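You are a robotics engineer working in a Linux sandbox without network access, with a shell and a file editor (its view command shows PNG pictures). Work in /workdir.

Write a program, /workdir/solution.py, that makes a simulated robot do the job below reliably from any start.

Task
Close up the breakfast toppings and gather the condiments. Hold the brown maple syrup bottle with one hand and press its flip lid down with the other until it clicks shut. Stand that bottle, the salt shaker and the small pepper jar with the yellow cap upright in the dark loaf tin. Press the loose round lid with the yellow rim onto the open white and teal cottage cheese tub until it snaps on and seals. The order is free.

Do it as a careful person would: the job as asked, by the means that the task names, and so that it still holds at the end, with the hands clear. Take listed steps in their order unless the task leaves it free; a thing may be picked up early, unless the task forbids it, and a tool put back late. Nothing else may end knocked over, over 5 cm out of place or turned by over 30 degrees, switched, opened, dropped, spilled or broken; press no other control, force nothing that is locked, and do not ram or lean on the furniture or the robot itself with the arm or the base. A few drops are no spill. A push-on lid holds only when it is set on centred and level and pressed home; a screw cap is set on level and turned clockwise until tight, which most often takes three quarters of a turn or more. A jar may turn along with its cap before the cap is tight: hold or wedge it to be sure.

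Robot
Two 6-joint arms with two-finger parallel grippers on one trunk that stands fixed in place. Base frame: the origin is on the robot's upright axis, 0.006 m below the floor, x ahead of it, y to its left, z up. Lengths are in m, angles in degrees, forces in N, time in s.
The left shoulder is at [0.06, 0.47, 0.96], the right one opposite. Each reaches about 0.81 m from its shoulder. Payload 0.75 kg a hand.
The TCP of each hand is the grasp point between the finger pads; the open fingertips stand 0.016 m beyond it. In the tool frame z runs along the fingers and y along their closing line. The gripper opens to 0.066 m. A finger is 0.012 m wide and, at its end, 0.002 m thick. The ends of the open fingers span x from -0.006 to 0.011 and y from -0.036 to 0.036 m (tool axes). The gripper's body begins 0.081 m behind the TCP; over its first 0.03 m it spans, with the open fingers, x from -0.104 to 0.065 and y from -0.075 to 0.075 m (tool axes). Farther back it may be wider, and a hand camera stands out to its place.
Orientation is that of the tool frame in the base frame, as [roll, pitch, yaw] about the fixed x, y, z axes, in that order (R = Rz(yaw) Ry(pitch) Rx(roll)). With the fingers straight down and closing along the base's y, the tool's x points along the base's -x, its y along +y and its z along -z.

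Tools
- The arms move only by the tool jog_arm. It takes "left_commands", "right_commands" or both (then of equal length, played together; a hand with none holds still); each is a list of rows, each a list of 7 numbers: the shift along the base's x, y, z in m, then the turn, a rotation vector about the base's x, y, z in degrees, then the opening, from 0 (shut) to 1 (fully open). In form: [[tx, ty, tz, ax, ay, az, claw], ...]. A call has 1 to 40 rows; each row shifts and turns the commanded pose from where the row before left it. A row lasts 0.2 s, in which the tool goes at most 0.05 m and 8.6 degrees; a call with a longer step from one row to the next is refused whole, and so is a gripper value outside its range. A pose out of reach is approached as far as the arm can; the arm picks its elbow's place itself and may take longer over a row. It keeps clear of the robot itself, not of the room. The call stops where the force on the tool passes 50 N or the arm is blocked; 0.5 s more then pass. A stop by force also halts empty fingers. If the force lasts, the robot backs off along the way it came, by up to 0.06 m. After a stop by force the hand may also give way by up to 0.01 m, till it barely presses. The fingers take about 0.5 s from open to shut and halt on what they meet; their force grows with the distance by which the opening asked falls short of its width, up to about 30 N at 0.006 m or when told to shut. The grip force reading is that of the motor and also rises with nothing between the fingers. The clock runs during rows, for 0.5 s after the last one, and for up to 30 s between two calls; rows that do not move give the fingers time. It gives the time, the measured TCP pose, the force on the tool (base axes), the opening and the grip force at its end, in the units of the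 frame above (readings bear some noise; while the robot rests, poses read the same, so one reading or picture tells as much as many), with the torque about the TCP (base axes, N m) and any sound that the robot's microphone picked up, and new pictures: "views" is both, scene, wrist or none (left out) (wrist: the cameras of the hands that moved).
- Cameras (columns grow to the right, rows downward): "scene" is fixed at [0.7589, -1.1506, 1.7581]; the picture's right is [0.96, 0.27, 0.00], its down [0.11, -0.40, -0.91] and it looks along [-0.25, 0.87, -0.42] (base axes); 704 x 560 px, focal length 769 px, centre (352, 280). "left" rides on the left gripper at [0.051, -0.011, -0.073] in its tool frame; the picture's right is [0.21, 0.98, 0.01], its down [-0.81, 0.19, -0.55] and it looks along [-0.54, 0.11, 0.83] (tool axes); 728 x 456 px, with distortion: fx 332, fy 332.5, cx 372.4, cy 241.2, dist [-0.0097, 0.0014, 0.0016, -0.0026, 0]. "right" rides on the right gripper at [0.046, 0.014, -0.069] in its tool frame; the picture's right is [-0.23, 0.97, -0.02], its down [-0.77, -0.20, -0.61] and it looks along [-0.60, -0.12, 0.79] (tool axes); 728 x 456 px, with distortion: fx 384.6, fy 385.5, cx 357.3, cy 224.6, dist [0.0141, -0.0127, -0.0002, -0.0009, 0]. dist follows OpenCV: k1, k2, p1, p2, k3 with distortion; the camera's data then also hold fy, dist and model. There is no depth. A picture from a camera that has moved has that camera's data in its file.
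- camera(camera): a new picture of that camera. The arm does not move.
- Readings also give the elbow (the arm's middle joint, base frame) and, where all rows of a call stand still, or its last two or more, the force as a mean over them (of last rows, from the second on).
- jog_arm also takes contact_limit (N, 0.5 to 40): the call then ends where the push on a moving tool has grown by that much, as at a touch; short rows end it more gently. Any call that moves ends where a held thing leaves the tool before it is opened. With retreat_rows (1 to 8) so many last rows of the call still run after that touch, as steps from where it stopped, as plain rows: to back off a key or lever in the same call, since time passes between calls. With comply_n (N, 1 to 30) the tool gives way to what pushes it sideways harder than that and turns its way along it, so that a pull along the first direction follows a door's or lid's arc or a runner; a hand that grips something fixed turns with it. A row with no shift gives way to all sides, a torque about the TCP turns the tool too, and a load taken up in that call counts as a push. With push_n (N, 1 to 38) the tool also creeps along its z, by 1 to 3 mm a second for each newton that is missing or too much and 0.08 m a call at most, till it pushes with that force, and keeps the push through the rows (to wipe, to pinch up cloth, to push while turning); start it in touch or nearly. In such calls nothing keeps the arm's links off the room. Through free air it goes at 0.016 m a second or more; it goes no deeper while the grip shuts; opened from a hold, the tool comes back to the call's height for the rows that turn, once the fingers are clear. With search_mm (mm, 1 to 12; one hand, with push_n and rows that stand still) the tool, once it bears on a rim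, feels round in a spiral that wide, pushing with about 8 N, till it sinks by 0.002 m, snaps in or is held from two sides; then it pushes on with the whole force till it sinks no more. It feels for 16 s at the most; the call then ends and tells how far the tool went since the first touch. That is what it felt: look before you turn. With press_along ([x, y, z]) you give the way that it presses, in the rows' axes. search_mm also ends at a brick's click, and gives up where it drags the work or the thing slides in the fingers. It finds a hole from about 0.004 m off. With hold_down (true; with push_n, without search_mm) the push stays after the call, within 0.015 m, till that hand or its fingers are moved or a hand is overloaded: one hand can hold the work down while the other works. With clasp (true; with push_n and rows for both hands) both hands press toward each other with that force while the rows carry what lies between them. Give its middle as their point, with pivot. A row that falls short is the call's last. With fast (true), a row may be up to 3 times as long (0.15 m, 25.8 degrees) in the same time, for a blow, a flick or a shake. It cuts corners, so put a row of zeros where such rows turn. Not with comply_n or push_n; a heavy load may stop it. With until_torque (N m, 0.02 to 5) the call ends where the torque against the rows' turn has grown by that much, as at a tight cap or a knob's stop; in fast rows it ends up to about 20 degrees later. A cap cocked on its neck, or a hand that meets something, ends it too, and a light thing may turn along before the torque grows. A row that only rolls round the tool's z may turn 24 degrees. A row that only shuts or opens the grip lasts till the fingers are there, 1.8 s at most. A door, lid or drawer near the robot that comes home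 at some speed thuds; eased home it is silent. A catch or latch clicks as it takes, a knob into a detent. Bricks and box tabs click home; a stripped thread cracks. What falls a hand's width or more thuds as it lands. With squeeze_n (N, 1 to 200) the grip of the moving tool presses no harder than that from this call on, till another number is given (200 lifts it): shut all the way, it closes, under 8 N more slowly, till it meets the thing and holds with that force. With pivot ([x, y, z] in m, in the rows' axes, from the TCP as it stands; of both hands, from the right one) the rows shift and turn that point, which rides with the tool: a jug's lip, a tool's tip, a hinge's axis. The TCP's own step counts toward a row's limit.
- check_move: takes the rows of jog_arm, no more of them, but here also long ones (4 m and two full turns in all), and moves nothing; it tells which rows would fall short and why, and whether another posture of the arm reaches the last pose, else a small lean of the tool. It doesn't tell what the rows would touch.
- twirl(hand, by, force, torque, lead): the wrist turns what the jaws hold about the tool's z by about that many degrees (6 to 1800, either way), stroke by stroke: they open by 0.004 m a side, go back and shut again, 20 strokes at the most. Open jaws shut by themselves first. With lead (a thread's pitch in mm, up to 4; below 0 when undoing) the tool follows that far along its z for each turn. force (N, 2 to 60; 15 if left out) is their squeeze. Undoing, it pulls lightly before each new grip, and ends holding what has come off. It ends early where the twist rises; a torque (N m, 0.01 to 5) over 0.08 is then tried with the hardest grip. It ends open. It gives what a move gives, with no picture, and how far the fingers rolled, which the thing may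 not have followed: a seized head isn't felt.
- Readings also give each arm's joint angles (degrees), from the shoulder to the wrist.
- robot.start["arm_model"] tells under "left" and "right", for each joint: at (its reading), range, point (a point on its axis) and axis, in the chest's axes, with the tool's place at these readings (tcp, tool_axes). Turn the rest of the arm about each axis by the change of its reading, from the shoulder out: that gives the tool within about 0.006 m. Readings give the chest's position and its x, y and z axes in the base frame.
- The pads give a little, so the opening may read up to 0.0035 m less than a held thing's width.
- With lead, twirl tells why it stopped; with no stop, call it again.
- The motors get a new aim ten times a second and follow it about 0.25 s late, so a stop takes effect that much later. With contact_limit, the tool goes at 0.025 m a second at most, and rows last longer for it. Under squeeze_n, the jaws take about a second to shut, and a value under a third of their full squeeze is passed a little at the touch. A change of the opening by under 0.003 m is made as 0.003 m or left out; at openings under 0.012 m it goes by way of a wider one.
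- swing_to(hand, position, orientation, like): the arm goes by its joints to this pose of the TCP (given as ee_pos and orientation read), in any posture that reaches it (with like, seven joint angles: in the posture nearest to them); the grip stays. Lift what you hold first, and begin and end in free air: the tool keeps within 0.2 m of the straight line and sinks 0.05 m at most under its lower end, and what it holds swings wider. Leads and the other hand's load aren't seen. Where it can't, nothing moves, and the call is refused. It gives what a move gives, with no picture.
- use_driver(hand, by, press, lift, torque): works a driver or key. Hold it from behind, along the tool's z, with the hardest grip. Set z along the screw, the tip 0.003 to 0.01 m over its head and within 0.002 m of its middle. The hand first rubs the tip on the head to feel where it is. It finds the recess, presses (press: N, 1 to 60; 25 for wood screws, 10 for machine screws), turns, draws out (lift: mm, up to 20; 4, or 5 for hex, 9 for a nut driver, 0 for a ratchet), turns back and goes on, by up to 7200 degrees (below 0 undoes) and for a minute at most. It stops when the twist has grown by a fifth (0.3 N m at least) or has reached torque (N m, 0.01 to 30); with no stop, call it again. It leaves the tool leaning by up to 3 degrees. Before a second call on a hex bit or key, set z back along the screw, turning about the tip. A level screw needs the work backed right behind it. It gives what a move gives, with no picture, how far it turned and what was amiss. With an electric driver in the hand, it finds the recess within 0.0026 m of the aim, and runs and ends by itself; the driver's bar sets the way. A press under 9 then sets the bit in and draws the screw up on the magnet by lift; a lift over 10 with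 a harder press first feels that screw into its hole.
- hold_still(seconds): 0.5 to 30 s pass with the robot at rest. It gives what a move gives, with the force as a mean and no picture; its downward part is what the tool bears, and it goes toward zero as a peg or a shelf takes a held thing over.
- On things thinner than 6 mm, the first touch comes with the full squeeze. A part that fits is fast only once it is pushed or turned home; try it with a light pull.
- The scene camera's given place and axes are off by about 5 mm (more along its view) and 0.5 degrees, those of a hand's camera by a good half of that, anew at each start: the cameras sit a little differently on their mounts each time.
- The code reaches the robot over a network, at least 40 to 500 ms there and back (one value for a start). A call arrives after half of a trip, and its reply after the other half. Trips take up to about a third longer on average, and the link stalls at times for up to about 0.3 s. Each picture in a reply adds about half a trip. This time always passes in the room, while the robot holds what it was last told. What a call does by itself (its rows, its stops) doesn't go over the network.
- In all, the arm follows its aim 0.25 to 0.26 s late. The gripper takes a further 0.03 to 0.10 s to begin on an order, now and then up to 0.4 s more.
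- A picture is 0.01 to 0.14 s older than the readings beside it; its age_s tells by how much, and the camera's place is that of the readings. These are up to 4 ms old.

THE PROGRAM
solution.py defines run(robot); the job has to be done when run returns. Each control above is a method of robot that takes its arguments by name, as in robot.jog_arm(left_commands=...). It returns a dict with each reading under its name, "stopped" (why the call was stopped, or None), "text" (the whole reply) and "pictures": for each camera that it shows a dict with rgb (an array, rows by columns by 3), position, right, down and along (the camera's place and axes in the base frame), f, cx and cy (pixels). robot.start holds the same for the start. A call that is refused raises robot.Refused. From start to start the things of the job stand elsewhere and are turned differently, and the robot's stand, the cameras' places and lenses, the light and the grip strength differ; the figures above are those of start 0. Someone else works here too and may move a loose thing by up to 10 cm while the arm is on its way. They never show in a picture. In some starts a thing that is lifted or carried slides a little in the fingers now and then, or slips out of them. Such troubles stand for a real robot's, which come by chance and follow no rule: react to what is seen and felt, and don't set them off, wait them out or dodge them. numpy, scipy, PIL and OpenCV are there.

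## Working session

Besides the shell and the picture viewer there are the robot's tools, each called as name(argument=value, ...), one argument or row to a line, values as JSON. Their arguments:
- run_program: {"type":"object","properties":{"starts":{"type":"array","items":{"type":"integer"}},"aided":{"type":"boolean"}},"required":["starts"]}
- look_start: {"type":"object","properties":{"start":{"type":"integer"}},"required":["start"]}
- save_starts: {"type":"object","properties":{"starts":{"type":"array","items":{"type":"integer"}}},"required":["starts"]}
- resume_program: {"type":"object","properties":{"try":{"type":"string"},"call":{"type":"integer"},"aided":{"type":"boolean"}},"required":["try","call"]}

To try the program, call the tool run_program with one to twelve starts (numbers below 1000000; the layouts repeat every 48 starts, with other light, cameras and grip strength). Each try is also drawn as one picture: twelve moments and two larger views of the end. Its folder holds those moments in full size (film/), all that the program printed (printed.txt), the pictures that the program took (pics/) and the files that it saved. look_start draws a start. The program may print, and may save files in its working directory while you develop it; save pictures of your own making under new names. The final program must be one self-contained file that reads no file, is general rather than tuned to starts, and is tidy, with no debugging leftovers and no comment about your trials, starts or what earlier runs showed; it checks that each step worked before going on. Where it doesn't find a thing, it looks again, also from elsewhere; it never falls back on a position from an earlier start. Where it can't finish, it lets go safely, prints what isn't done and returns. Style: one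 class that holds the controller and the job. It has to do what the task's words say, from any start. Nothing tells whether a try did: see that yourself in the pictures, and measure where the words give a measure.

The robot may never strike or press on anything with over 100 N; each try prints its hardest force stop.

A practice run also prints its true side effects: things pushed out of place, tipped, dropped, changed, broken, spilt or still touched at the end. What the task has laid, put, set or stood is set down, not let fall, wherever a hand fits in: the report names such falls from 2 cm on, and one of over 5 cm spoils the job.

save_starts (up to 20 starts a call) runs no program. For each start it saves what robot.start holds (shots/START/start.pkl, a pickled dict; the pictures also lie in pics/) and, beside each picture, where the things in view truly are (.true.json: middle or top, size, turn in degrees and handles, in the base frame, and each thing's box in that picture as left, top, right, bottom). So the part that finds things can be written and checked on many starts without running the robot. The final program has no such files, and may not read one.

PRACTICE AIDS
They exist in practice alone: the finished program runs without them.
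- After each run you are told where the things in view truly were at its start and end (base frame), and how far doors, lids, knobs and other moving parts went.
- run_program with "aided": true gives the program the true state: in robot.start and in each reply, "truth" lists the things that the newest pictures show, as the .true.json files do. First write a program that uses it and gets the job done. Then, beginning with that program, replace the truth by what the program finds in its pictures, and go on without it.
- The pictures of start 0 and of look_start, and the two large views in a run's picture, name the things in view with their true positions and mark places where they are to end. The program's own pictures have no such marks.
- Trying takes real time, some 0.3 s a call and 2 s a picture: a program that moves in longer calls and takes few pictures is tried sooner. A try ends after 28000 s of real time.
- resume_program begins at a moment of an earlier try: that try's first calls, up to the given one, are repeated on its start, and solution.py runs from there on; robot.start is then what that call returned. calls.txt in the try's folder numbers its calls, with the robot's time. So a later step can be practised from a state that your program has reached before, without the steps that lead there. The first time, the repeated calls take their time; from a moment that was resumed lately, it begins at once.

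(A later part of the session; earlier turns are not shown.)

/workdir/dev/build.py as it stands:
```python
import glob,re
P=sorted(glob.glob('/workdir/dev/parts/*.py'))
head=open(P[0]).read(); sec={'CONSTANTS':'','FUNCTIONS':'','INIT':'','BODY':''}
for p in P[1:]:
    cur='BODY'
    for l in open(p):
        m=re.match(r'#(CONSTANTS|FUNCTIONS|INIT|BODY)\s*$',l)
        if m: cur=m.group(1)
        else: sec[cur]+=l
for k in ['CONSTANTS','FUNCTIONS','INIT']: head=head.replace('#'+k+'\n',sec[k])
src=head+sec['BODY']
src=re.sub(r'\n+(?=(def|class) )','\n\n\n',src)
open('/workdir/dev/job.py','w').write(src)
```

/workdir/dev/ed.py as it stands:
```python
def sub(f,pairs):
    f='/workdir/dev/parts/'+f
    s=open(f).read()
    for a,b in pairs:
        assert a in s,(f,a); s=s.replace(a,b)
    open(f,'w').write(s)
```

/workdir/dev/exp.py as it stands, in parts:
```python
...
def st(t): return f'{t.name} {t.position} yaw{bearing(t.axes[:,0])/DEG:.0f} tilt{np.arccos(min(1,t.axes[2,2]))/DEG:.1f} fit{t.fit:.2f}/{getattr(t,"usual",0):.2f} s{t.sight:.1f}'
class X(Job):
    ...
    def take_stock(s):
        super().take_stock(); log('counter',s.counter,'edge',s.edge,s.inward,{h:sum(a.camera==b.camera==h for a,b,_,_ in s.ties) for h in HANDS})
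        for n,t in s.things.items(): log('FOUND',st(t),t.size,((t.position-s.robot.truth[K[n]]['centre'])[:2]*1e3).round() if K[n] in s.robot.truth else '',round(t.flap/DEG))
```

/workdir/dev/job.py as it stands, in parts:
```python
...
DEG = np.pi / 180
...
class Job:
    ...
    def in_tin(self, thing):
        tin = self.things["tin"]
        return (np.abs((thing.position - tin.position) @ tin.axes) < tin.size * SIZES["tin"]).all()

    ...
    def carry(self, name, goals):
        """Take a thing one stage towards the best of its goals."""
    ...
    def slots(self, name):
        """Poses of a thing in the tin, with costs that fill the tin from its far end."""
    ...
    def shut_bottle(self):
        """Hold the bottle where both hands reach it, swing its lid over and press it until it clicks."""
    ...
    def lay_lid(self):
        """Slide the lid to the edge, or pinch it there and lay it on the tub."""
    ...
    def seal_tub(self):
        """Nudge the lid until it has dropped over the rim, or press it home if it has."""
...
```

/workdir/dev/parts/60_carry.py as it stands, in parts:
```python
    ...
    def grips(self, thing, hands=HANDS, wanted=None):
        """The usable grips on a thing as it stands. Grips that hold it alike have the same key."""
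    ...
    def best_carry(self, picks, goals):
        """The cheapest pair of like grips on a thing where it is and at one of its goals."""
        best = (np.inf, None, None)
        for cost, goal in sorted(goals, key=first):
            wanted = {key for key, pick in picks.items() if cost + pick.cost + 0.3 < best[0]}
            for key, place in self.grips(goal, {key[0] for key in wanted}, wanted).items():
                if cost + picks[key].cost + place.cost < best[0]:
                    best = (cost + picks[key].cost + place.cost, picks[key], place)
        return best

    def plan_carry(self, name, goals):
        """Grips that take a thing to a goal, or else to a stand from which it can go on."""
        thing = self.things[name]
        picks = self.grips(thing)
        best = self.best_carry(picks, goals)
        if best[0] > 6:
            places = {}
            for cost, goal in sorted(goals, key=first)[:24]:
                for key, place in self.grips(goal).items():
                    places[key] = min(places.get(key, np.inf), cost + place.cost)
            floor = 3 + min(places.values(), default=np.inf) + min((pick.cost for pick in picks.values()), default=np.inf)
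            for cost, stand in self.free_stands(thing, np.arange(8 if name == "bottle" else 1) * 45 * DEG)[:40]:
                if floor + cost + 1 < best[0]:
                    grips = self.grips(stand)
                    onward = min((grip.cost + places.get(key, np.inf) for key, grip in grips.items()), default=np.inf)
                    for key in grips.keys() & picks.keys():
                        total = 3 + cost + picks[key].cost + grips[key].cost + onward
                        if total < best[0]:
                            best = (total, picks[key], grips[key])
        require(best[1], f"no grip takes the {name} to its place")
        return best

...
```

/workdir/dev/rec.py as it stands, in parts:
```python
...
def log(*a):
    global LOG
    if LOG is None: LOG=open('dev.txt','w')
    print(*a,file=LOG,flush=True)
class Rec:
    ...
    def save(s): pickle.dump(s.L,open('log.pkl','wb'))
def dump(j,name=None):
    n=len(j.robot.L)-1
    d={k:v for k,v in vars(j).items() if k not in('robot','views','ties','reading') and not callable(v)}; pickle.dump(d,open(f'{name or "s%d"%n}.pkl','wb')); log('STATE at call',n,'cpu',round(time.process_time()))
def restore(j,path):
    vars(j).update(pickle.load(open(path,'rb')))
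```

View /workdir/start0/pics/000_scene.png

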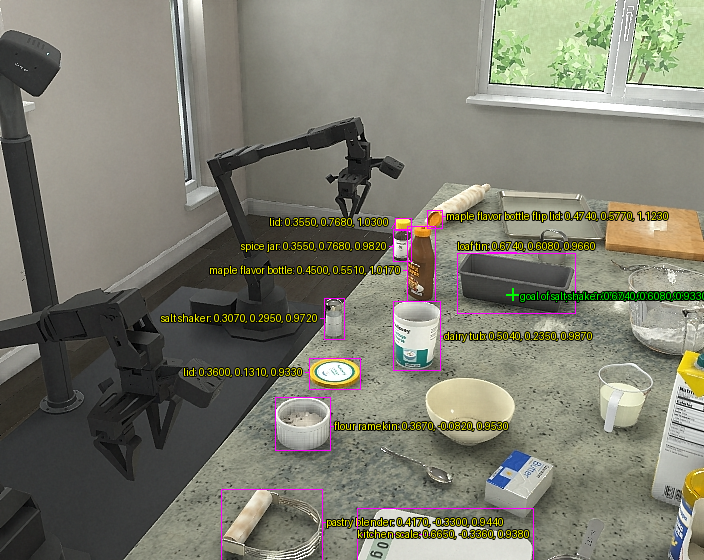

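```bash
cd /workdir/dev && cat >> exp.py <<'EOF'
    def plan_pinch(s):
        r=super().plan_pinch(); log('PINCHPLAN',round(r[0],1),r[1],r[2] and r[2].position,r[3] and np.array(r[3])/[DEG,1,DEG]); return r
    def inspect_lid(s,h):
        super().inspect_lid(h); log('INSPECT',st(s.things['lid']),st(s.things['tub']),'rel',((s.things['lid'].position-s.things['tub'].position)*1e3).round(1))
EOF
python build.py && cat > ../solution.py <<'EOF'
import sys,time
sys.path.insert(0,'/workdir/dev')
from exp import *
def run(robot):
    r=Rec(robot); j=X(r)
    try:
        j.take_stock()
        for n in ('salt','jar','bottle'):
            for k in range(5):
                dump(j)
                try: j.shut_bottle() if j.things[n].flap else j.carry(n,j.slots(n))
                except RuntimeError as e:
                    log('TROUBLE',e); print(e)
                    if 'moved' not in str(e): return
                if j.in_tin(j.things[n]): break
        for k in range(7):
            dump(j)
            try: j.seal_tub() if j.things['lid'].position[2]>j.counter+.05 else j.lay_lid()
            except RuntimeError as e:
                log('TROUBLE',e); print(e)
                if 'moved' not in str(e): return
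            if j.sealed: break
        dump(j)
    finally: r.save()
EOF
```

```text
(no output)
```

run_program(
  starts=[3,6,33],
  aided=true,
)

```text
start 3: the program ran to its end; ended at 199 s after 76 calls; force stops 0; side effects: syrup bottle is still touched; picture: runs/022_start3/film.png
truly, at the start (base frame, m): maple flavor bottle middle [0.321, -0.012, 0.985], turned -155.0 degrees; maple flavor bottle flip lid middle [0.338, -0.047, 1.08], turned to 147.7 degrees (shut 0.0, open 150.0); spice jar middle [0.325, 0.345, 0.951], turned 128.0 degrees; salt shaker middle [0.259, -0.085, 0.945], turned 101.0 degrees; dairy tub middle [0.524, -0.204, 0.955], turned 153.0 degrees; lid middle [0.325, 0.345, 0.997], turned 128.0 degrees; rolling pin middle [0.4, 0.581, 0.928], turned -120.0 degrees; flour ramekin middle [0.307, -0.66, 0.922], turned -112.0 degrees; cereal bowl middle [0.555, -0.389, 0.934], turned -78.0 degrees; lid middle [0.303, -0.202, 0.903], turned -129.0 degrees; butter pack middle [0.619, -0.531, 0.918], turned -115.0 degrees; teaspoon middle [0.558, -0.635, 0.906], turned -34.0 degrees; pastry blender middle [0.374, -0.809, 0.913], turned -94.0 degrees
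truly, at the end (base frame, m): maple flavor bottle middle [0.322, -0.015, 1.016], turned -148.0 degrees; maple flavor bottle flip lid middle [0.343, -0.045, 1.112], turned to 147.5 degrees (shut 0.0, open 150.0); loaf tin top [0.519, 0.032, 0.903], turned -142.0 degrees; spice jar middle [0.51, 0.024, 0.955], turned 27.0 degrees; salt shaker middle [0.563, 0.066, 0.95], turned 59.0 degrees; dairy tub middle [0.524, -0.204, 0.955], turned 153.0 degrees; lid middle [0.51, 0.024, 1.001], turned 27.0 degrees; lid middle [0.303, -0.202, 0.903], turned -129.0 degrees; loaf tin middle [0.519, 0.032, 0.935], turned -142.0 degrees; flour ramekin middle [0.307, -0.66, 0.922], turned -112.0 degrees; island middle drawer middle [0.496, -0.005, 0.754], slid to 0.0 (shut 0.0, open 0.416); cereal bowl middle [0.555, -0.389, 0.934], turned -78.0 degrees
truly, parts that move: maple flavor bottle flip lid turns from 0 (shut) to 150 (open) degrees: 147.7 at the start, 147.5 to 147.8 on the way, 147.5 at the end; kitchen scale tare button slides from 0 (shut) to 2 (open) mm: -0 at the start, -0 to -0 on the way, -0 at the end; island middle drawer slides from 0 (shut) to 416 (open) mm: 0 at the start, 0 to 0 on the way, 0 at the end; island left drawer slides from 0 (shut) to 416 (open) mm: 0 at the start, 0 to 0 on the way, 0 at the end
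no free way for the arm

start 6: the program ran to its end; ended at 216 s after 76 calls; force stops 0; side effects: syrup bottle is still touched; picture: runs/022_start6/film.png
truly, at the start (base frame, m): maple flavor bottle middle [0.372, 0.163, 0.998], turned -84.0 degrees; maple flavor bottle flip lid middle [0.404, 0.167, 1.103], turned to 115.8 degrees (shut 0.0, open 150.0); spice jar middle [0.461, -0.031, 0.963], turned 51.0 degrees; salt shaker middle [0.446, 0.223, 0.953], turned -54.0 degrees; dairy tub middle [0.586, -0.138, 0.968], turned -178.0 degrees; flour ramekin middle [0.484, -0.484, 0.934], turned -72.0 degrees; pastry blender middle [0.476, -0.721, 0.925], turned -92.0 degrees; rolling pin middle [0.536, 0.695, 0.938], turned -81.0 degrees; lid middle [0.444, -0.179, 0.915], turned -93.0 degrees; cereal bowl middle [0.637, -0.35, 0.945], turned -95.0 degrees; teaspoon middle [0.604, -0.587, 0.917], turned -5.0 degrees
truly, at the end (base frame, m): maple flavor bottle middle [0.373, 0.161, 1.027], turned -84.0 degrees; maple flavor bottle flip lid middle [0.405, 0.165, 1.132], turned to 115.8 degrees (shut 0.0, open 150.0); spice jar middle [0.603, 0.207, 0.967], turned 23.0 degrees; salt shaker middle [0.586, 0.139, 0.958], turned -1.0 degrees; dairy tub middle [0.586, -0.138, 0.968], turned -178.0 degrees; lid middle [0.603, 0.207, 1.014], turned 23.0 degrees; loaf tin middle [0.602, 0.196, 0.947], turned -108.0 degrees; flour ramekin middle [0.484, -0.484, 0.934], turned -72.0 degrees; lid middle [0.444, -0.179, 0.915], turned -93.0 degrees; island middle drawer middle [0.572, 0.096, 0.764], slid to 0.0 (shut 0.0, open 0.42); pastry blender middle [0.476, -0.721, 0.925], turned -92.0 degrees
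truly, parts that move: maple flavor bottle flip lid turns from 0 (shut) to 150 (open) degrees: 115.8 at the start, 115.8 to 115.8 on the way, 115.8 at the end; island middle drawer slides from 0 (shut) to 420 (open) mm: 0 at the start, 0 to 0 on the way, 0 at the end
no free way for the arm

start 33: the program ran to its end; ended at 94 s after 33 calls; force stops 0; side effects: salt tipped; salt was dropped, not set down; salt shaker was let fall 7 cm into its place; picture: runs/022_start33/film.png
truly, at the start (base frame, m): maple flavor bottle middle [0.335, 0.624, 0.995], turned -179.0 degrees; maple flavor bottle flip lid middle [0.336, 0.586, 1.095], turned to 139.8 degrees (shut 0.0, open 150.0); spice jar middle [0.464, 0.426, 0.96], turned 91.0 degrees; salt shaker middle [0.388, 0.842, 0.951], turned -125.0 degrees; dairy tub middle [0.649, 0.363, 0.965], turned -177.0 degrees; lid middle [0.464, 0.426, 1.008], turned 91.0 degrees; lid middle [0.344, 0.292, 0.913], turned -37.0 degrees; pastry blender middle [0.45, -0.271, 0.922], turned -88.0 degrees; kitchen scale tare button middle [0.612, -0.319, 0.928], slid to -0.0 (shut 0.0, open 0.002); flour ramekin middle [0.354, -0.111, 0.932], turned -76.0 degrees
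truly, at the end (base frame, m): maple flavor bottle middle [0.335, 0.624, 0.995], turned -179.0 degrees; maple flavor bottle flip lid middle [0.336, 0.586, 1.095], turned to 139.8 degrees (shut 0.0, open 150.0); spice jar middle [0.464, 0.426, 0.96], turned 91.0 degrees; salt shaker middle [0.301, 0.807, 0.927], turned -71.0 degrees; dairy tub middle [0.649, 0.363, 0.965], turned -177.0 degrees; loaf tin middle [0.53, 0.644, 0.945], turned 93.0 degrees; rolling pin middle [0.355, 1.156, 0.935], turned -67.0 degrees; pastry blender middle [0.45, -0.271, 0.922], turned -88.0 degrees; lid middle [0.464, 0.426, 1.008], turned 91.0 degrees; biscuit ring middle [0.677, 1.024, 0.95], turned -3.0 degrees
truly, parts that move: maple flavor bottle flip lid turns from 0 (shut) to 150 (open) degrees: 139.8 at the start, 139.8 to 139.8 on the way, 139.8 at the end; kitchen scale tare button slides from 0 (shut) to 2 (open) mm: -0 at the start, -0 to -0 on the way, -0 at the end; island middle drawer slides from 0 (shut) to 423 (open) mm: 0 at the start, 0 to 0 on the way, 0 at the end; island left drawer slides from 0 (shut) to 423 (open) mm: -0 at the start, -0 to -0 on the way, -0 at the end
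a move fell short: stopped in row 4 (left hand): the held thing left the tool; the commanded pose is now the measured one
```

```bash
cd /workdir/runs && tail -22 022_start33/dev.txt | cut -c1-260; echo; tail -18 022_start3/dev.txt | cut -c1-260;  echo; tail -14 022_start6/dev.txt | cut -c1-260
```

```text
FOUND tub [0.6488 0.3631 0.9074] yaw0 tilt0.0 fit0.50/0.50 s11.0 [0.9772 0.9772 0.9851] [-0.  0.] 0
FOUND lid [0.3433 0.2916 0.9074] yaw0 tilt0.0 fit0.79/0.79 s11.0 [0.9762 0.9762 0.9534] [-1. -0.] 0
FOUND jar [0.4637 0.426  0.9074] yaw0 tilt0.0 fit0.61/0.61 s10.9 [0.9779 0.9779 0.9784] [-0.  0.] 0
FOUND salt [0.3867 0.8423 0.9074] yaw0 tilt0.0 fit0.29/0.29 s8.9 [0.9652 0.9652 0.9179] [-1.  0.] 0
STATE at call 21 cpu 47
PLAN salt 0.7 l h0.068 l30 r0 c0.0 q[ 59.  17.  88. -29.  62.  70.] -> l h0.068 l30 r0 c0.3 q[ 30.  14.  91. -12.  46.  23.] [0.5272 0.7024 0.9123]
  #22 75.6 grasp/park/go r13 [0.2823, -0.4676, 1.2308] F[9.3, 1.8, 12.2] w0.0659 0.1  
  #23 79.3 carry/grasp/go l15 [0.3581, 0.8328, 1.0139] F[-8.3, -14.3, -3.3] w0.0659 0.0  
  #24 80.1 confirm/confirm/take_pictures l1 [0.3581, 0.8328, 1.0139] F[-7.3, -14.2, -3.3] w0.0659 0.0  
CONFIRM salt [0.3864 0.8422 0.9074] yaw0 tilt0.0 fit0.44/0.29 s1.0 shift [-0.3 -0.1  0. ]
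  #25 81.9 carry/grasp/line l3 [0.3609, 0.8411, 1.0158] F[9.2, 17.0, 3.1] w0.0562 0.0  
  #26 83.2 grasp/line/settle l3 [0.3598, 0.8415, 1.0159] F[6.4, 9.1, -0.8] w0.0562 0.0  
  #27 85.2 carry/grasp/line l7 [0.3795, 0.8414, 0.9798] F[0.3, 4.1, 6.0] w0.0562 0.0  
  #28 86.4 grasp/line/settle l3 [0.3822, 0.8392, 0.975] F[0.3, 2.8, 6.2] w0.0562 0.1  
  #29 87.6 grasp/line/settle l3 [0.3828, 0.8395, 0.9746] F[1.2, 4.8, 6.4] w0.0562 0.1  
  #30 88.8 grasp/line/settle l3 [0.3843, 0.838, 0.9754] F[2.5, 4.0, 6.7] w0.0562 0.0  
  #31 90.3 carry/grasp/set_fingers l3 [0.3842, 0.8382, 0.9755] F[1.2, -1.1, 3.2] w0.0363 32.8  
  #32 91.7 _run_code/carry/line l4 [0.3824, 0.841, 1.0025] F[-0.7, -0.1, -10.1] w0.0363 32.8  
      TRUE salt shaker [0.385, 0.843, 0.978] by [-3.  2. 27.] tilt 1 yaw -125.0 
  #33 93.8 _run_code/carry/go l20 [0.355, 0.7969, 1.0864] F[-2.0, -3.6, -2.0] w0.0 17.6 stopped in row 4 (left hand): the held thing left the tool; the commanded pose is now the measured one ['stopped in row 4 (left hand): the held thing left the tool; the com
      TRUE salt shaker [0.301, 0.807, 0.927] by [-84. -36. -51.] tilt 93 yaw -71.0 
TROUBLE a move fell short: stopped in row 4 (left hand): the held thing left the tool; the commanded pose is now the measured one

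  #67 172.6 locate/look_at/take_pictures l1 [0.519, 0.1337, 1.0546] F[-25.4, 8.5, -4.5] w0.0661 0.0  
LOCATED jar [0.5115 0.0269 0.9029] yaw39 tilt0.0 fit0.64/0.62 s2.8 shift [-0.7  0.2  0. ]
STATE at call 67 cpu 56
PLAN bottle 4.1 l h0.169 l60 r180 c0.2 q[-81.  32.  62.  61.  86.  88.] -> l h0.169 l60 r180 c0.1 q[-45.  23.  75. -61.  72. -90.] [ 0.3054 -0.0203  0.8981]
  #68 187.2 carry/grasp/go l40 [0.2611, 0.0399, 1.1874] F[-0.4, 20.1, -11.2] w0.0661 0.0  
  #69 189.2 carry/grasp/go l7 [0.2661, -0.0266, 1.085] F[-1.7, 22.1, -4.3] w0.0661 0.0  
  #70 189.9 confirm/confirm/take_pictures l1 [0.2661, -0.0267, 1.085] F[-1.9, 23.1, -4.4] w0.0661 0.0  
CONFIRM bottle [ 0.3223 -0.0119  0.8981] yaw-154 tilt0.0 fit0.58/0.60 s1.0 shift [-0.3  0.1  0. ]
  #71 192.0 carry/grasp/line l3 [0.2719, -0.0307, 1.0761] F[0.6, -26.4, 2.7] w0.058 0.0  
  #72 193.1 grasp/line/settle l3 [0.2735, -0.0297, 1.085] F[-0.4, -0.8, -7.4] w0.058 0.0  
  #73 194.9 carry/grasp/line l6 [0.3029, -0.0237, 1.0669] F[1.5, -25.6, 2.9] w0.058 0.0  
      TRUE maple flavor bottle [0.323, -0.016, 0.985] by [ 2. -4.  0.] tilt 2 yaw -149.0 
  #74 196.1 grasp/line/settle l3 [0.3055, -0.0241, 1.0664] F[0.2, -12.8, -2.2] w0.058 0.2  
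  #75 197.4 carry/grasp/set_fingers l3 [0.3055, -0.0241, 1.0666] F[1.4, -11.3, -0.1] w0.0384 25.3  
      TRUE maple flavor bottle [0.322, -0.013, 0.986] by [-2.  4.  0.] tilt 1 yaw -148.0 
  #76 198.8 shut_bottle/carry/line l4 [0.3056, -0.0254, 1.0975] F[-2.1, 22.4, -10.6] w0.0384 24.6  
      TRUE maple flavor bottle [0.322, -0.015, 1.016] by [ 0. -2. 30.] tilt 2 yaw -148.0 
TROUBLE no free way for the arm

STATE at call 67 cpu 48
PLAN bottle 2.8 l h0.169 l45 r180 c0.0 q[-64.   6.  90.  45.  79.  92.] -> l h0.169 l45 r180 c0.1 q[ -45.   25.   62.  -39.   68. -118.] [ 0.3746 -0.0154  0.9088]
  #68 202.9 carry/grasp/go l40 [0.313, 0.2148, 1.2146] F[-2.8, 12.4, -11.7] w0.0661 0.0  
  #69 205.0 carry/grasp/go l6 [0.3382, 0.1495, 1.1135] F[0.2, -0.8, 5.8] w0.0661 0.0  
  #70 206.0 confirm/confirm/take_pictures l1 [0.3383, 0.149, 1.1124] F[-0.3, 1.2, 3.6] w0.0661 0.0  
CONFIRM bottle [0.3731 0.1618 0.9088] yaw-84 tilt0.0 fit0.57/0.67 s1.0 shift [0.7 0.7 0. ]
  #71 208.0 carry/grasp/line l3 [0.3451, 0.1505, 1.1049] F[5.1, -16.4, 5.8] w0.0592 0.1  
  #72 209.4 grasp/line/settle l3 [0.347, 0.1515, 1.1065] F[4.7, -14.7, 3.9] w0.0592 0.1  
  #73 211.3 carry/grasp/line l5 [0.3668, 0.1576, 1.0874] F[0.3, -2.3, 5.6] w0.0592 0.0  
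  #74 212.8 grasp/line/settle l3 [0.3673, 0.158, 1.0849] F[-4.5, 4.0, 0.6] w0.0592 0.1  
  #75 214.4 carry/grasp/set_fingers l3 [0.3674, 0.1579, 1.0845] F[-3.5, 5.4, -0.2] w0.0388 25.8  
  #76 216.2 shut_bottle/carry/line l4 [0.3688, 0.1558, 1.114] F[-0.4, 2.6, -12.5] w0.0388 26.2  
      TRUE maple flavor bottle [0.373, 0.16, 1.027] by [ 1. -4. 29.] tilt 1 yaw -85.0 
TROUBLE no free way for the arm
```

View /workdir/runs/022_start33/film.png

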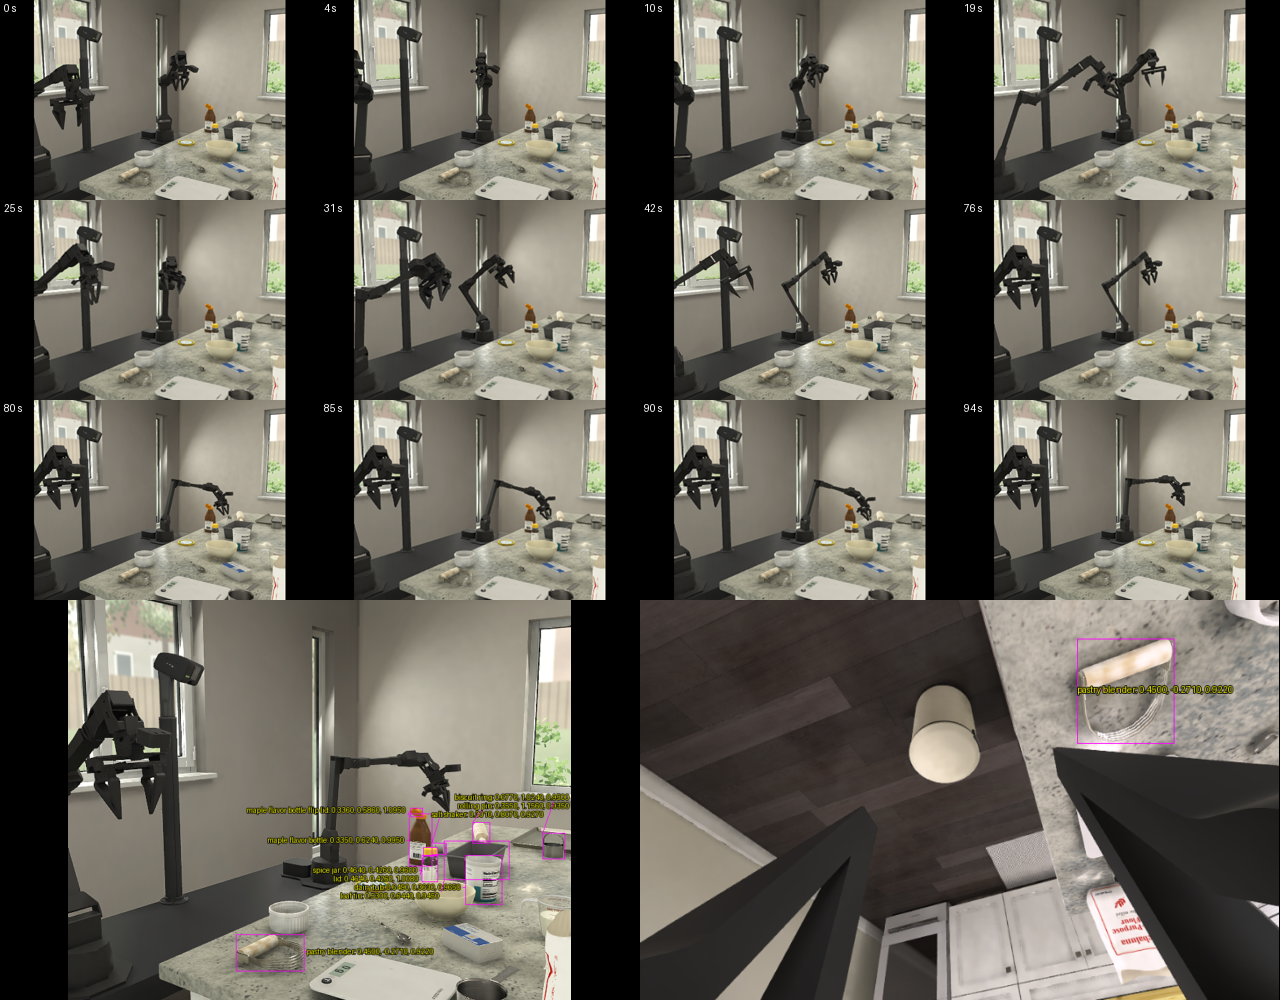

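```bash
cd /workdir/dev && python - <<'EOF'
from ed import sub
sub('60_carry.py',[
('''#BODY
''','''
def pair_cost(pick, place):
    """The cost of two like grips; endless where the wrist would have to roll the long way round."""
    return pick.cost + place.cost if abs(pick.path[0, 5] - place.path[0, 5]) < 160 * DEG else np.inf

#BODY
'''),
('''                if cost + picks[key].cost + place.cost < best[0]:
                    best = (cost + picks[key].cost + place.cost, picks[key], place)
''','''                best = min(best, (cost + pair_cost(picks[key], place), picks[key], place), key=first)
'''),
('''                        total = 3 + cost + picks[key].cost + grips[key].cost + onward
                        if total < best[0]:
                            best = (total, picks[key], grips[key])
''','''                        total = 3 + cost + pair_cost(picks[key], grips[key]) + onward
                        best = min(best, (total, picks[key], grips[key]), key=first)
''')])
EOF
python build.py && cat > ../solution.py <<'EOF'
import sys,time,glob
sys.path.insert(0,'/workdir/dev')
from exp import *
def run(robot):
    r=Rec(robot); j=X(r)
    try:
        if robot.start['time_s']>1: restore(j,open('/workdir/dev/resume.txt').read().strip())
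        else: j.take_stock()
        for n in ('salt','jar','bottle'):
            for k in range(5):
                if j.in_tin(j.things[n]): break
                dump(j)
                try: j.shut_bottle() if j.things[n].flap else j.carry(n,j.slots(n))
                except RuntimeError as e:
                    log('TROUBLE',e); print(e)
                    if 'moved' not in str(e): return
        for k in range(7):
            dump(j)
            try: j.seal_tub() if j.things['lid'].position[2]>j.counter+.05 else j.lay_lid()
            except RuntimeError as e:
                log('TROUBLE',e); print(e)
                if 'moved' not in str(e): return
            if j.sealed: break
        dump(j)
    finally: r.save()
EOF
echo /workdir/runs/022_start6/s67.pkl > resume.txt
```

```text
(no output)
```

resume_program(
  try="022_start6",
  call=67,
  aided=true,
)

```text
start 6: the program crashed; ended at 190 s after 0 calls; force stops 0; side effects: none; picture: runs/023_start6/film.png
truly, at the start (base frame, m): maple flavor bottle middle [0.372, 0.163, 0.998], turned -84.0 degrees; maple flavor bottle flip lid middle [0.404, 0.167, 1.103], turned to 115.8 degrees (shut 0.0, open 150.0); spice jar middle [0.461, -0.031, 0.963], turned 51.0 degrees; salt shaker middle [0.446, 0.223, 0.953], turned -54.0 degrees; dairy tub middle [0.586, -0.138, 0.968], turned -178.0 degrees; flour ramekin middle [0.484, -0.484, 0.934], turned -72.0 degrees; pastry blender middle [0.476, -0.721, 0.925], turned -92.0 degrees; rolling pin middle [0.536, 0.695, 0.938], turned -81.0 degrees; lid middle [0.444, -0.179, 0.915], turned -93.0 degrees; cereal bowl middle [0.637, -0.35, 0.945], turned -95.0 degrees; teaspoon middle [0.604, -0.587, 0.917], turned -5.0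 degrees
truly, at the end (base frame, m): maple flavor bottle middle [0.372, 0.163, 0.998], turned -84.0 degrees; maple flavor bottle flip lid middle [0.404, 0.167, 1.103], turned to 115.8 degrees (shut 0.0, open 150.0); loaf tin top [0.602, 0.196, 0.915], turned -108.0 degrees; spice jar middle [0.603, 0.207, 0.967], turned 23.0 degrees; salt shaker middle [0.586, 0.139, 0.958], turned -1.0 degrees; dairy tub middle [0.586, -0.138, 0.968], turned -178.0 degrees; lid middle [0.603, 0.207, 1.014], turned 23.0 degrees; loaf tin middle [0.602, 0.196, 0.947], turned -108.0 degrees; island middle drawer middle [0.572, 0.096, 0.764], slid to 0.0 (shut 0.0, open 0.42); flour ramekin middle [0.484, -0.484, 0.934], turned -72.0 degrees; pastry blender middle [0.476, -0.721, 0.925], turned -92.0 degrees; lid middle [0.444, -0.179, 0.915], turned -93.0 degrees
truly, parts that move: maple flavor bottle flip lid turns from 0 (shut) to 150 (open) degrees: 115.8 at the start, 115.8 to 115.8 on the way, 115.8 at the end; island middle drawer slides from 0 (shut) to 420 (open) mm: 0 at the start, 0 to 0 on the way, 0 at the end
Traceback (most recent call last):
  File "solution.py", line 5, in run
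    r=Rec(robot); j=X(r)
                    ~^^^
  File "/workdir/dev/job.py", line 420, in __init__
    self.mount[hand] = (robot.start["pictures"][hand]["position"] - position) @ axes
                        ~~~~~~~~~~~~~~~~~~~~~~~^^^^^^
KeyError: 'right'
```

```bash
cd /workdir/dev && cat >> exp.py <<'EOF'
def begin(robot):
    r=Rec(robot)
    if robot.start['time_s']<1: return r,X(r),False
    j=X.__new__(X); j.robot=r; j.reading=robot.start; j.views=[]; j.ties=[]
    restore(j,open('/workdir/dev/resume.txt').read().strip()); return r,j,True
EOF
sed -i 's/    r=Rec(robot); j=X(r)/    r,j,resumed=begin(robot)/; s/        if robot.start\[.time_s.\]>1: restore.*/        if resumed: pass/' ../solution.py; head -10 ../solution.py
```

```text
import sys,time,glob
sys.path.insert(0,'/workdir/dev')
from exp import *
def run(robot):
    r,j,resumed=begin(robot)
    try:
        if resumed: pass
        else: j.take_stock()
        for n in ('salt','jar','bottle'):
            for k in range(5):
```

resume_program(
  try="022_start6",
  call=67,
  aided=true,
)

```text
start 6: the program ran to its end; ended at 603 s after 147 calls; force stops 0; side effects: none; picture: runs/024_start6/film.png
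truly, at the start (base frame, m): maple flavor bottle middle [0.372, 0.163, 0.998], turned -84.0 degrees; maple flavor bottle flip lid middle [0.404, 0.167, 1.103], turned to 115.8 degrees (shut 0.0, open 150.0); spice jar middle [0.461, -0.031, 0.963], turned 51.0 degrees; salt shaker middle [0.446, 0.223, 0.953], turned -54.0 degrees; dairy tub middle [0.586, -0.138, 0.968], turned -178.0 degrees; flour ramekin middle [0.484, -0.484, 0.934], turned -72.0 degrees; pastry blender middle [0.476, -0.721, 0.925], turned -92.0 degrees; rolling pin middle [0.536, 0.695, 0.938], turned -81.0 degrees; lid middle [0.444, -0.179, 0.915], turned -93.0 degrees; cereal bowl middle [0.637, -0.35, 0.945], turned -95.0 degrees; teaspoon middle [0.604, -0.587, 0.917], turned -5.0 degrees
truly, at the end (base frame, m): maple flavor bottle middle [0.619, 0.265, 1.002], turned 171.0 degrees; maple flavor bottle flip lid middle [0.619, 0.266, 1.094], turned to -0.0 degrees (shut 0.0, open 150.0); loaf tin top [0.602, 0.196, 0.914], turned -108.0 degrees; spice jar middle [0.603, 0.207, 0.967], turned 23.0 degrees; salt shaker middle [0.586, 0.139, 0.958], turned -1.0 degrees; dairy tub middle [0.586, -0.138, 0.968], turned -178.0 degrees; lid middle [0.369, -0.166, 0.915], turned -84.0 degrees; cereal bowl middle [0.637, -0.35, 0.945], turned -95.0 degrees; flour ramekin middle [0.484, -0.484, 0.934], turned -72.0 degrees; island right drawer middle [0.546, -0.52, 0.764], slid to 0.0 (shut 0.0, open 0.42); island middle drawer middle [0.572, 0.096, 0.764], slid to 0.0 (shut 0.0, open 0.42); rolling pin middle [0.536, 0.695, 0.938], turned -81.0 degrees
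truly, parts that move: maple flavor bottle flip lid turns from 0 (shut) to 150 (open) degrees: 115.8 at the start, -0 to 115.9 on the way, -0 at the end; island middle drawer slides from 0 (shut) to 420 (open) mm: 0 at the start, 0 to 0 on the way, 0 at the end; island right drawer slides from 0 (shut) to 420 (open) mm: 0 at the start, 0 to 0 on the way, 0 at the end
```

```bash
cd /workdir/runs && grep -n PINCHPLAN 024_start6/dev.txt; awk '/PINCHPLAN/{c++} c==1||c==2' 024_start6/dev.txt | cut -c1-200; grep -B1 -m1 PINCHPLAN 024_start6/dev.txt;  grep 'TRUE tublid' 024_start6/dev.txt
```

```text
101:PINCHPLAN 2.1 right [ 0.3403 -0.1779  0.9088] [ -2.35  45.   -90.  ]
120:PINCHPLAN 2.1 right [ 0.3409 -0.1642  0.9088] [ -2.35  45.   -90.  ]
138:PINCHPLAN 2.1 right [ 0.3409 -0.1646  0.9088] [ -2.35  45.   -90.  ]
156:PINCHPLAN 2.1 right [ 0.3408 -0.1653  0.9088] [ -2.35  45.   -90.  ]
173:PINCHPLAN 2.1 right [ 0.3408 -0.1665  0.9088] [ -2.35  45.   -90.  ]
187:PINCHPLAN 2.1 right [ 0.3407 -0.1675  0.9088] [ -2.35  45.   -90.  ]
201:PINCHPLAN 2.1 right [ 0.3407 -0.1679  0.9088] [ -2.35  45.   -90.  ]
PINCHPLAN 2.1 right [ 0.3403 -0.1779  0.9088] [ -2.35  45.   -90.  ]
  #68 368.7 hover/park/go l19 [0.2824, 0.4747, 1.2354] F[8.4, -1.7, 10.6] w0.0661 0.0  
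  #69 373.1 slide_lid/hover/go r16 [0.4435, -0.1784, 0.9869] F[-11.9, -8.5, -2.0] w0.0655 0.1  
  #70 374.2 confirm/confirm/take_pictures r1 [0.4435, -0.1785, 0.9869] F[-10.3, -8.7, -2.6] w0.0655 0.0  
CONFIRM lid [ 0.4442 -0.183   0.9088] yaw0 tilt0.0 fit0.69/0.78 s0.7 shift [-1.3 -0.8  0. ]
  #71 376.5 slide_lid/hover/set_fingers r3 [0.4436, -0.1786, 0.9869] F[-8.9, -7.5, -1.4] w0.0 18.0  
  #72 379.0 slide_lid/take_steps/line r8 [0.4409, -0.182, 0.9479] F[12.6, 9.0, 2.6] w0.0 18.0  
  #73 384.8 _run_code/lay_lid/slide_lid r25 [0.3344, -0.1777, 0.9648] F[0.8, -0.8, -9.0] w0.0 17.6  
      TRUE tublid [0.433, -0.164, 0.915] by [-11.  15.   0.] tilt 0 yaw -82.0 
  #74 387.5 locate/look_at/go r9 [0.2578, -0.1974, 1.0458] F[10.5, 11.3, 3.5] w0.0658 0.0  
  #75 388.6 locate/look_at/take_pictures r1 [0.2578, -0.1974, 1.0458] F[10.0, 11.5, 3.5] w0.0658 0.1  
  #76 395.3 locate/look_at/go r27 [0.3788, -0.2457, 1.0545] F[1.9, 1.5, 6.8] w0.0658 0.1  
  #77 396.3 locate/look_at/take_pictures r1 [0.3788, -0.2457, 1.0544] F[2.0, 0.6, 6.6] w0.0658 0.1  
  #78 400.7 locate/look_at/go r15 [0.2262, -0.2398, 1.1207] F[6.0, 7.4, 7.6] w0.0658 0.1  
  #79 401.8 locate/look_at/take_pictures r1 [0.2262, -0.2398, 1.1207] F[6.3, 6.9, 7.3] w0.0658 0.0  
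  #80 406.6 locate/look_at/go r18 [0.4568, -0.2903, 1.0916] F[-17.6, 0.8, -6.9] w0.0658 0.0  
  #81 407.7 locate/look_at/take_pictures r1 [0.4568, -0.2903, 1.0916] F[-17.9, 0.7, -5.8] w0.0658 0.1  
LOCATED lid [ 0.4343 -0.1681  0.9088] yaw0 tilt0.0 fit0.80/0.78 s5.5 shift [94.   9.8  0. ]
STATE at call 81 cpu 12
PINCHPLAN 2.1 right [ 0.3409 -0.1642  0.9088] [ -2.35  45.   -90.  ]
  #82 415.7 slide_lid/hover/go r31 [0.432, -0.1647, 0.9988] F[2.8, 1.7, 7.5] w0.0658 0.0  
  #83 416.7 confirm/confirm/take_pictures r1 [0.432, -0.1647, 0.9987] F[2.6, 1.3, 7.8] w0.0658 0.1  
CONFIRM lid [ 0.433  -0.1681  0.9088] yaw0 tilt0.0 fit0.70/0.78 s0.7 shift [-1.3 -0.   0. ]
  #84 419.1 slide_lid/hover/set_fingers r3 [0.432, -0.1647, 0.9987] F[2.8, 1.1, 7.3] w0.0 19.8  
  #85 421.7 slide_lid/take_steps/line r9 [0.4296, -0.1679, 0.9451] F[3.4, 2.0, 6.7] w0.0 20.4  
  #86 427.1 _run_code/lay_lid/slide_lid r23 [0.3336, -0.1654, 0.9643] F[0.5, 0.1, -9.3] w0.0 19.6  
      TRUE tublid [0.419, -0.164, 0.915] by [-14.   0.   0.] tilt 0 yaw -82.0 
  #87 430.1 locate/look_at/go r10 [0.2897, -0.2164, 1.0568] F[10.8, 8.2, 2.7] w0.0658 0.1  
  #88 431.1 locate/look_at/take_pictures r1 [0.2897, -0.2164, 1.0568] F[10.1, 9.2, 1.9] w0.0658 0.1  
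  #89 435.4 locate/look_at/go r15 [0.2857, -0.1098, 1.0474] F[-6.9, -14.9, -7.9] w0.0658 0.1  
  #90 436.4 locate/look_at/take_pictures r1 [0.2857, -0.1098, 1.0474] F[-6.5, -13.9, -7.8] w0.0658 0.0  
  #91 439.3 locate/look_at/go r8 [0.2234, -0.1556, 1.1208] F[6.1, 11.5, 8.5] w0.0658 0.0  
  #92 440.3 locate/look_at/take_pictures r1 [0.2234, -0.1556, 1.1208] F[6.5, 11.5, 8.8] w0.0658 0.1  
  #93 444.1 locate/look_at/go r13 [0.4101, -0.1891, 1.1368] F[-17.5, -5.6, -11.5] w0.0658 0.1  
  #94 445.2 locate/look_at/take_pictures r1 [0.4101, -0.1891, 1.1368] F[-16.3, -5.7, -11.2] w0.0658 0.0  
LOCATED lid [ 0.4199 -0.1678  0.9088] yaw0 tilt0.0 fit0.80/0.78 s5.4 shift [79.  -3.6  0. ]
STATE at call 94 cpu 14
STATE at call 67 cpu 10
PINCHPLAN 2.1 right [ 0.3403 -0.1779  0.9088] [ -2.35  45.   -90.  ]
      TRUE tublid [0.433, -0.164, 0.915] by [-11.  15.   0.] tilt 0 yaw -82.0 
      TRUE tublid [0.419, -0.164, 0.915] by [-14.   0.   0.] tilt 0 yaw -82.0 
      TRUE tublid [0.407, -0.164, 0.915] by [-12.   0.   0.] tilt 0 yaw -82.0 
      TRUE tublid [0.394, -0.165, 0.915] by [-13.  -1.   0.] tilt 0 yaw -83.0 
      TRUE tublid [0.384, -0.166, 0.915] by [-10.  -1.   0.] tilt 0 yaw -83.0 
      TRUE tublid [0.376, -0.166, 0.915] by [-8.  0.  0.] tilt 0 yaw -83.0 
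      TRUE tublid [0.369, -0.166, 0.915] by [-7.  0.  0.] tilt 0 yaw -84.0 
```

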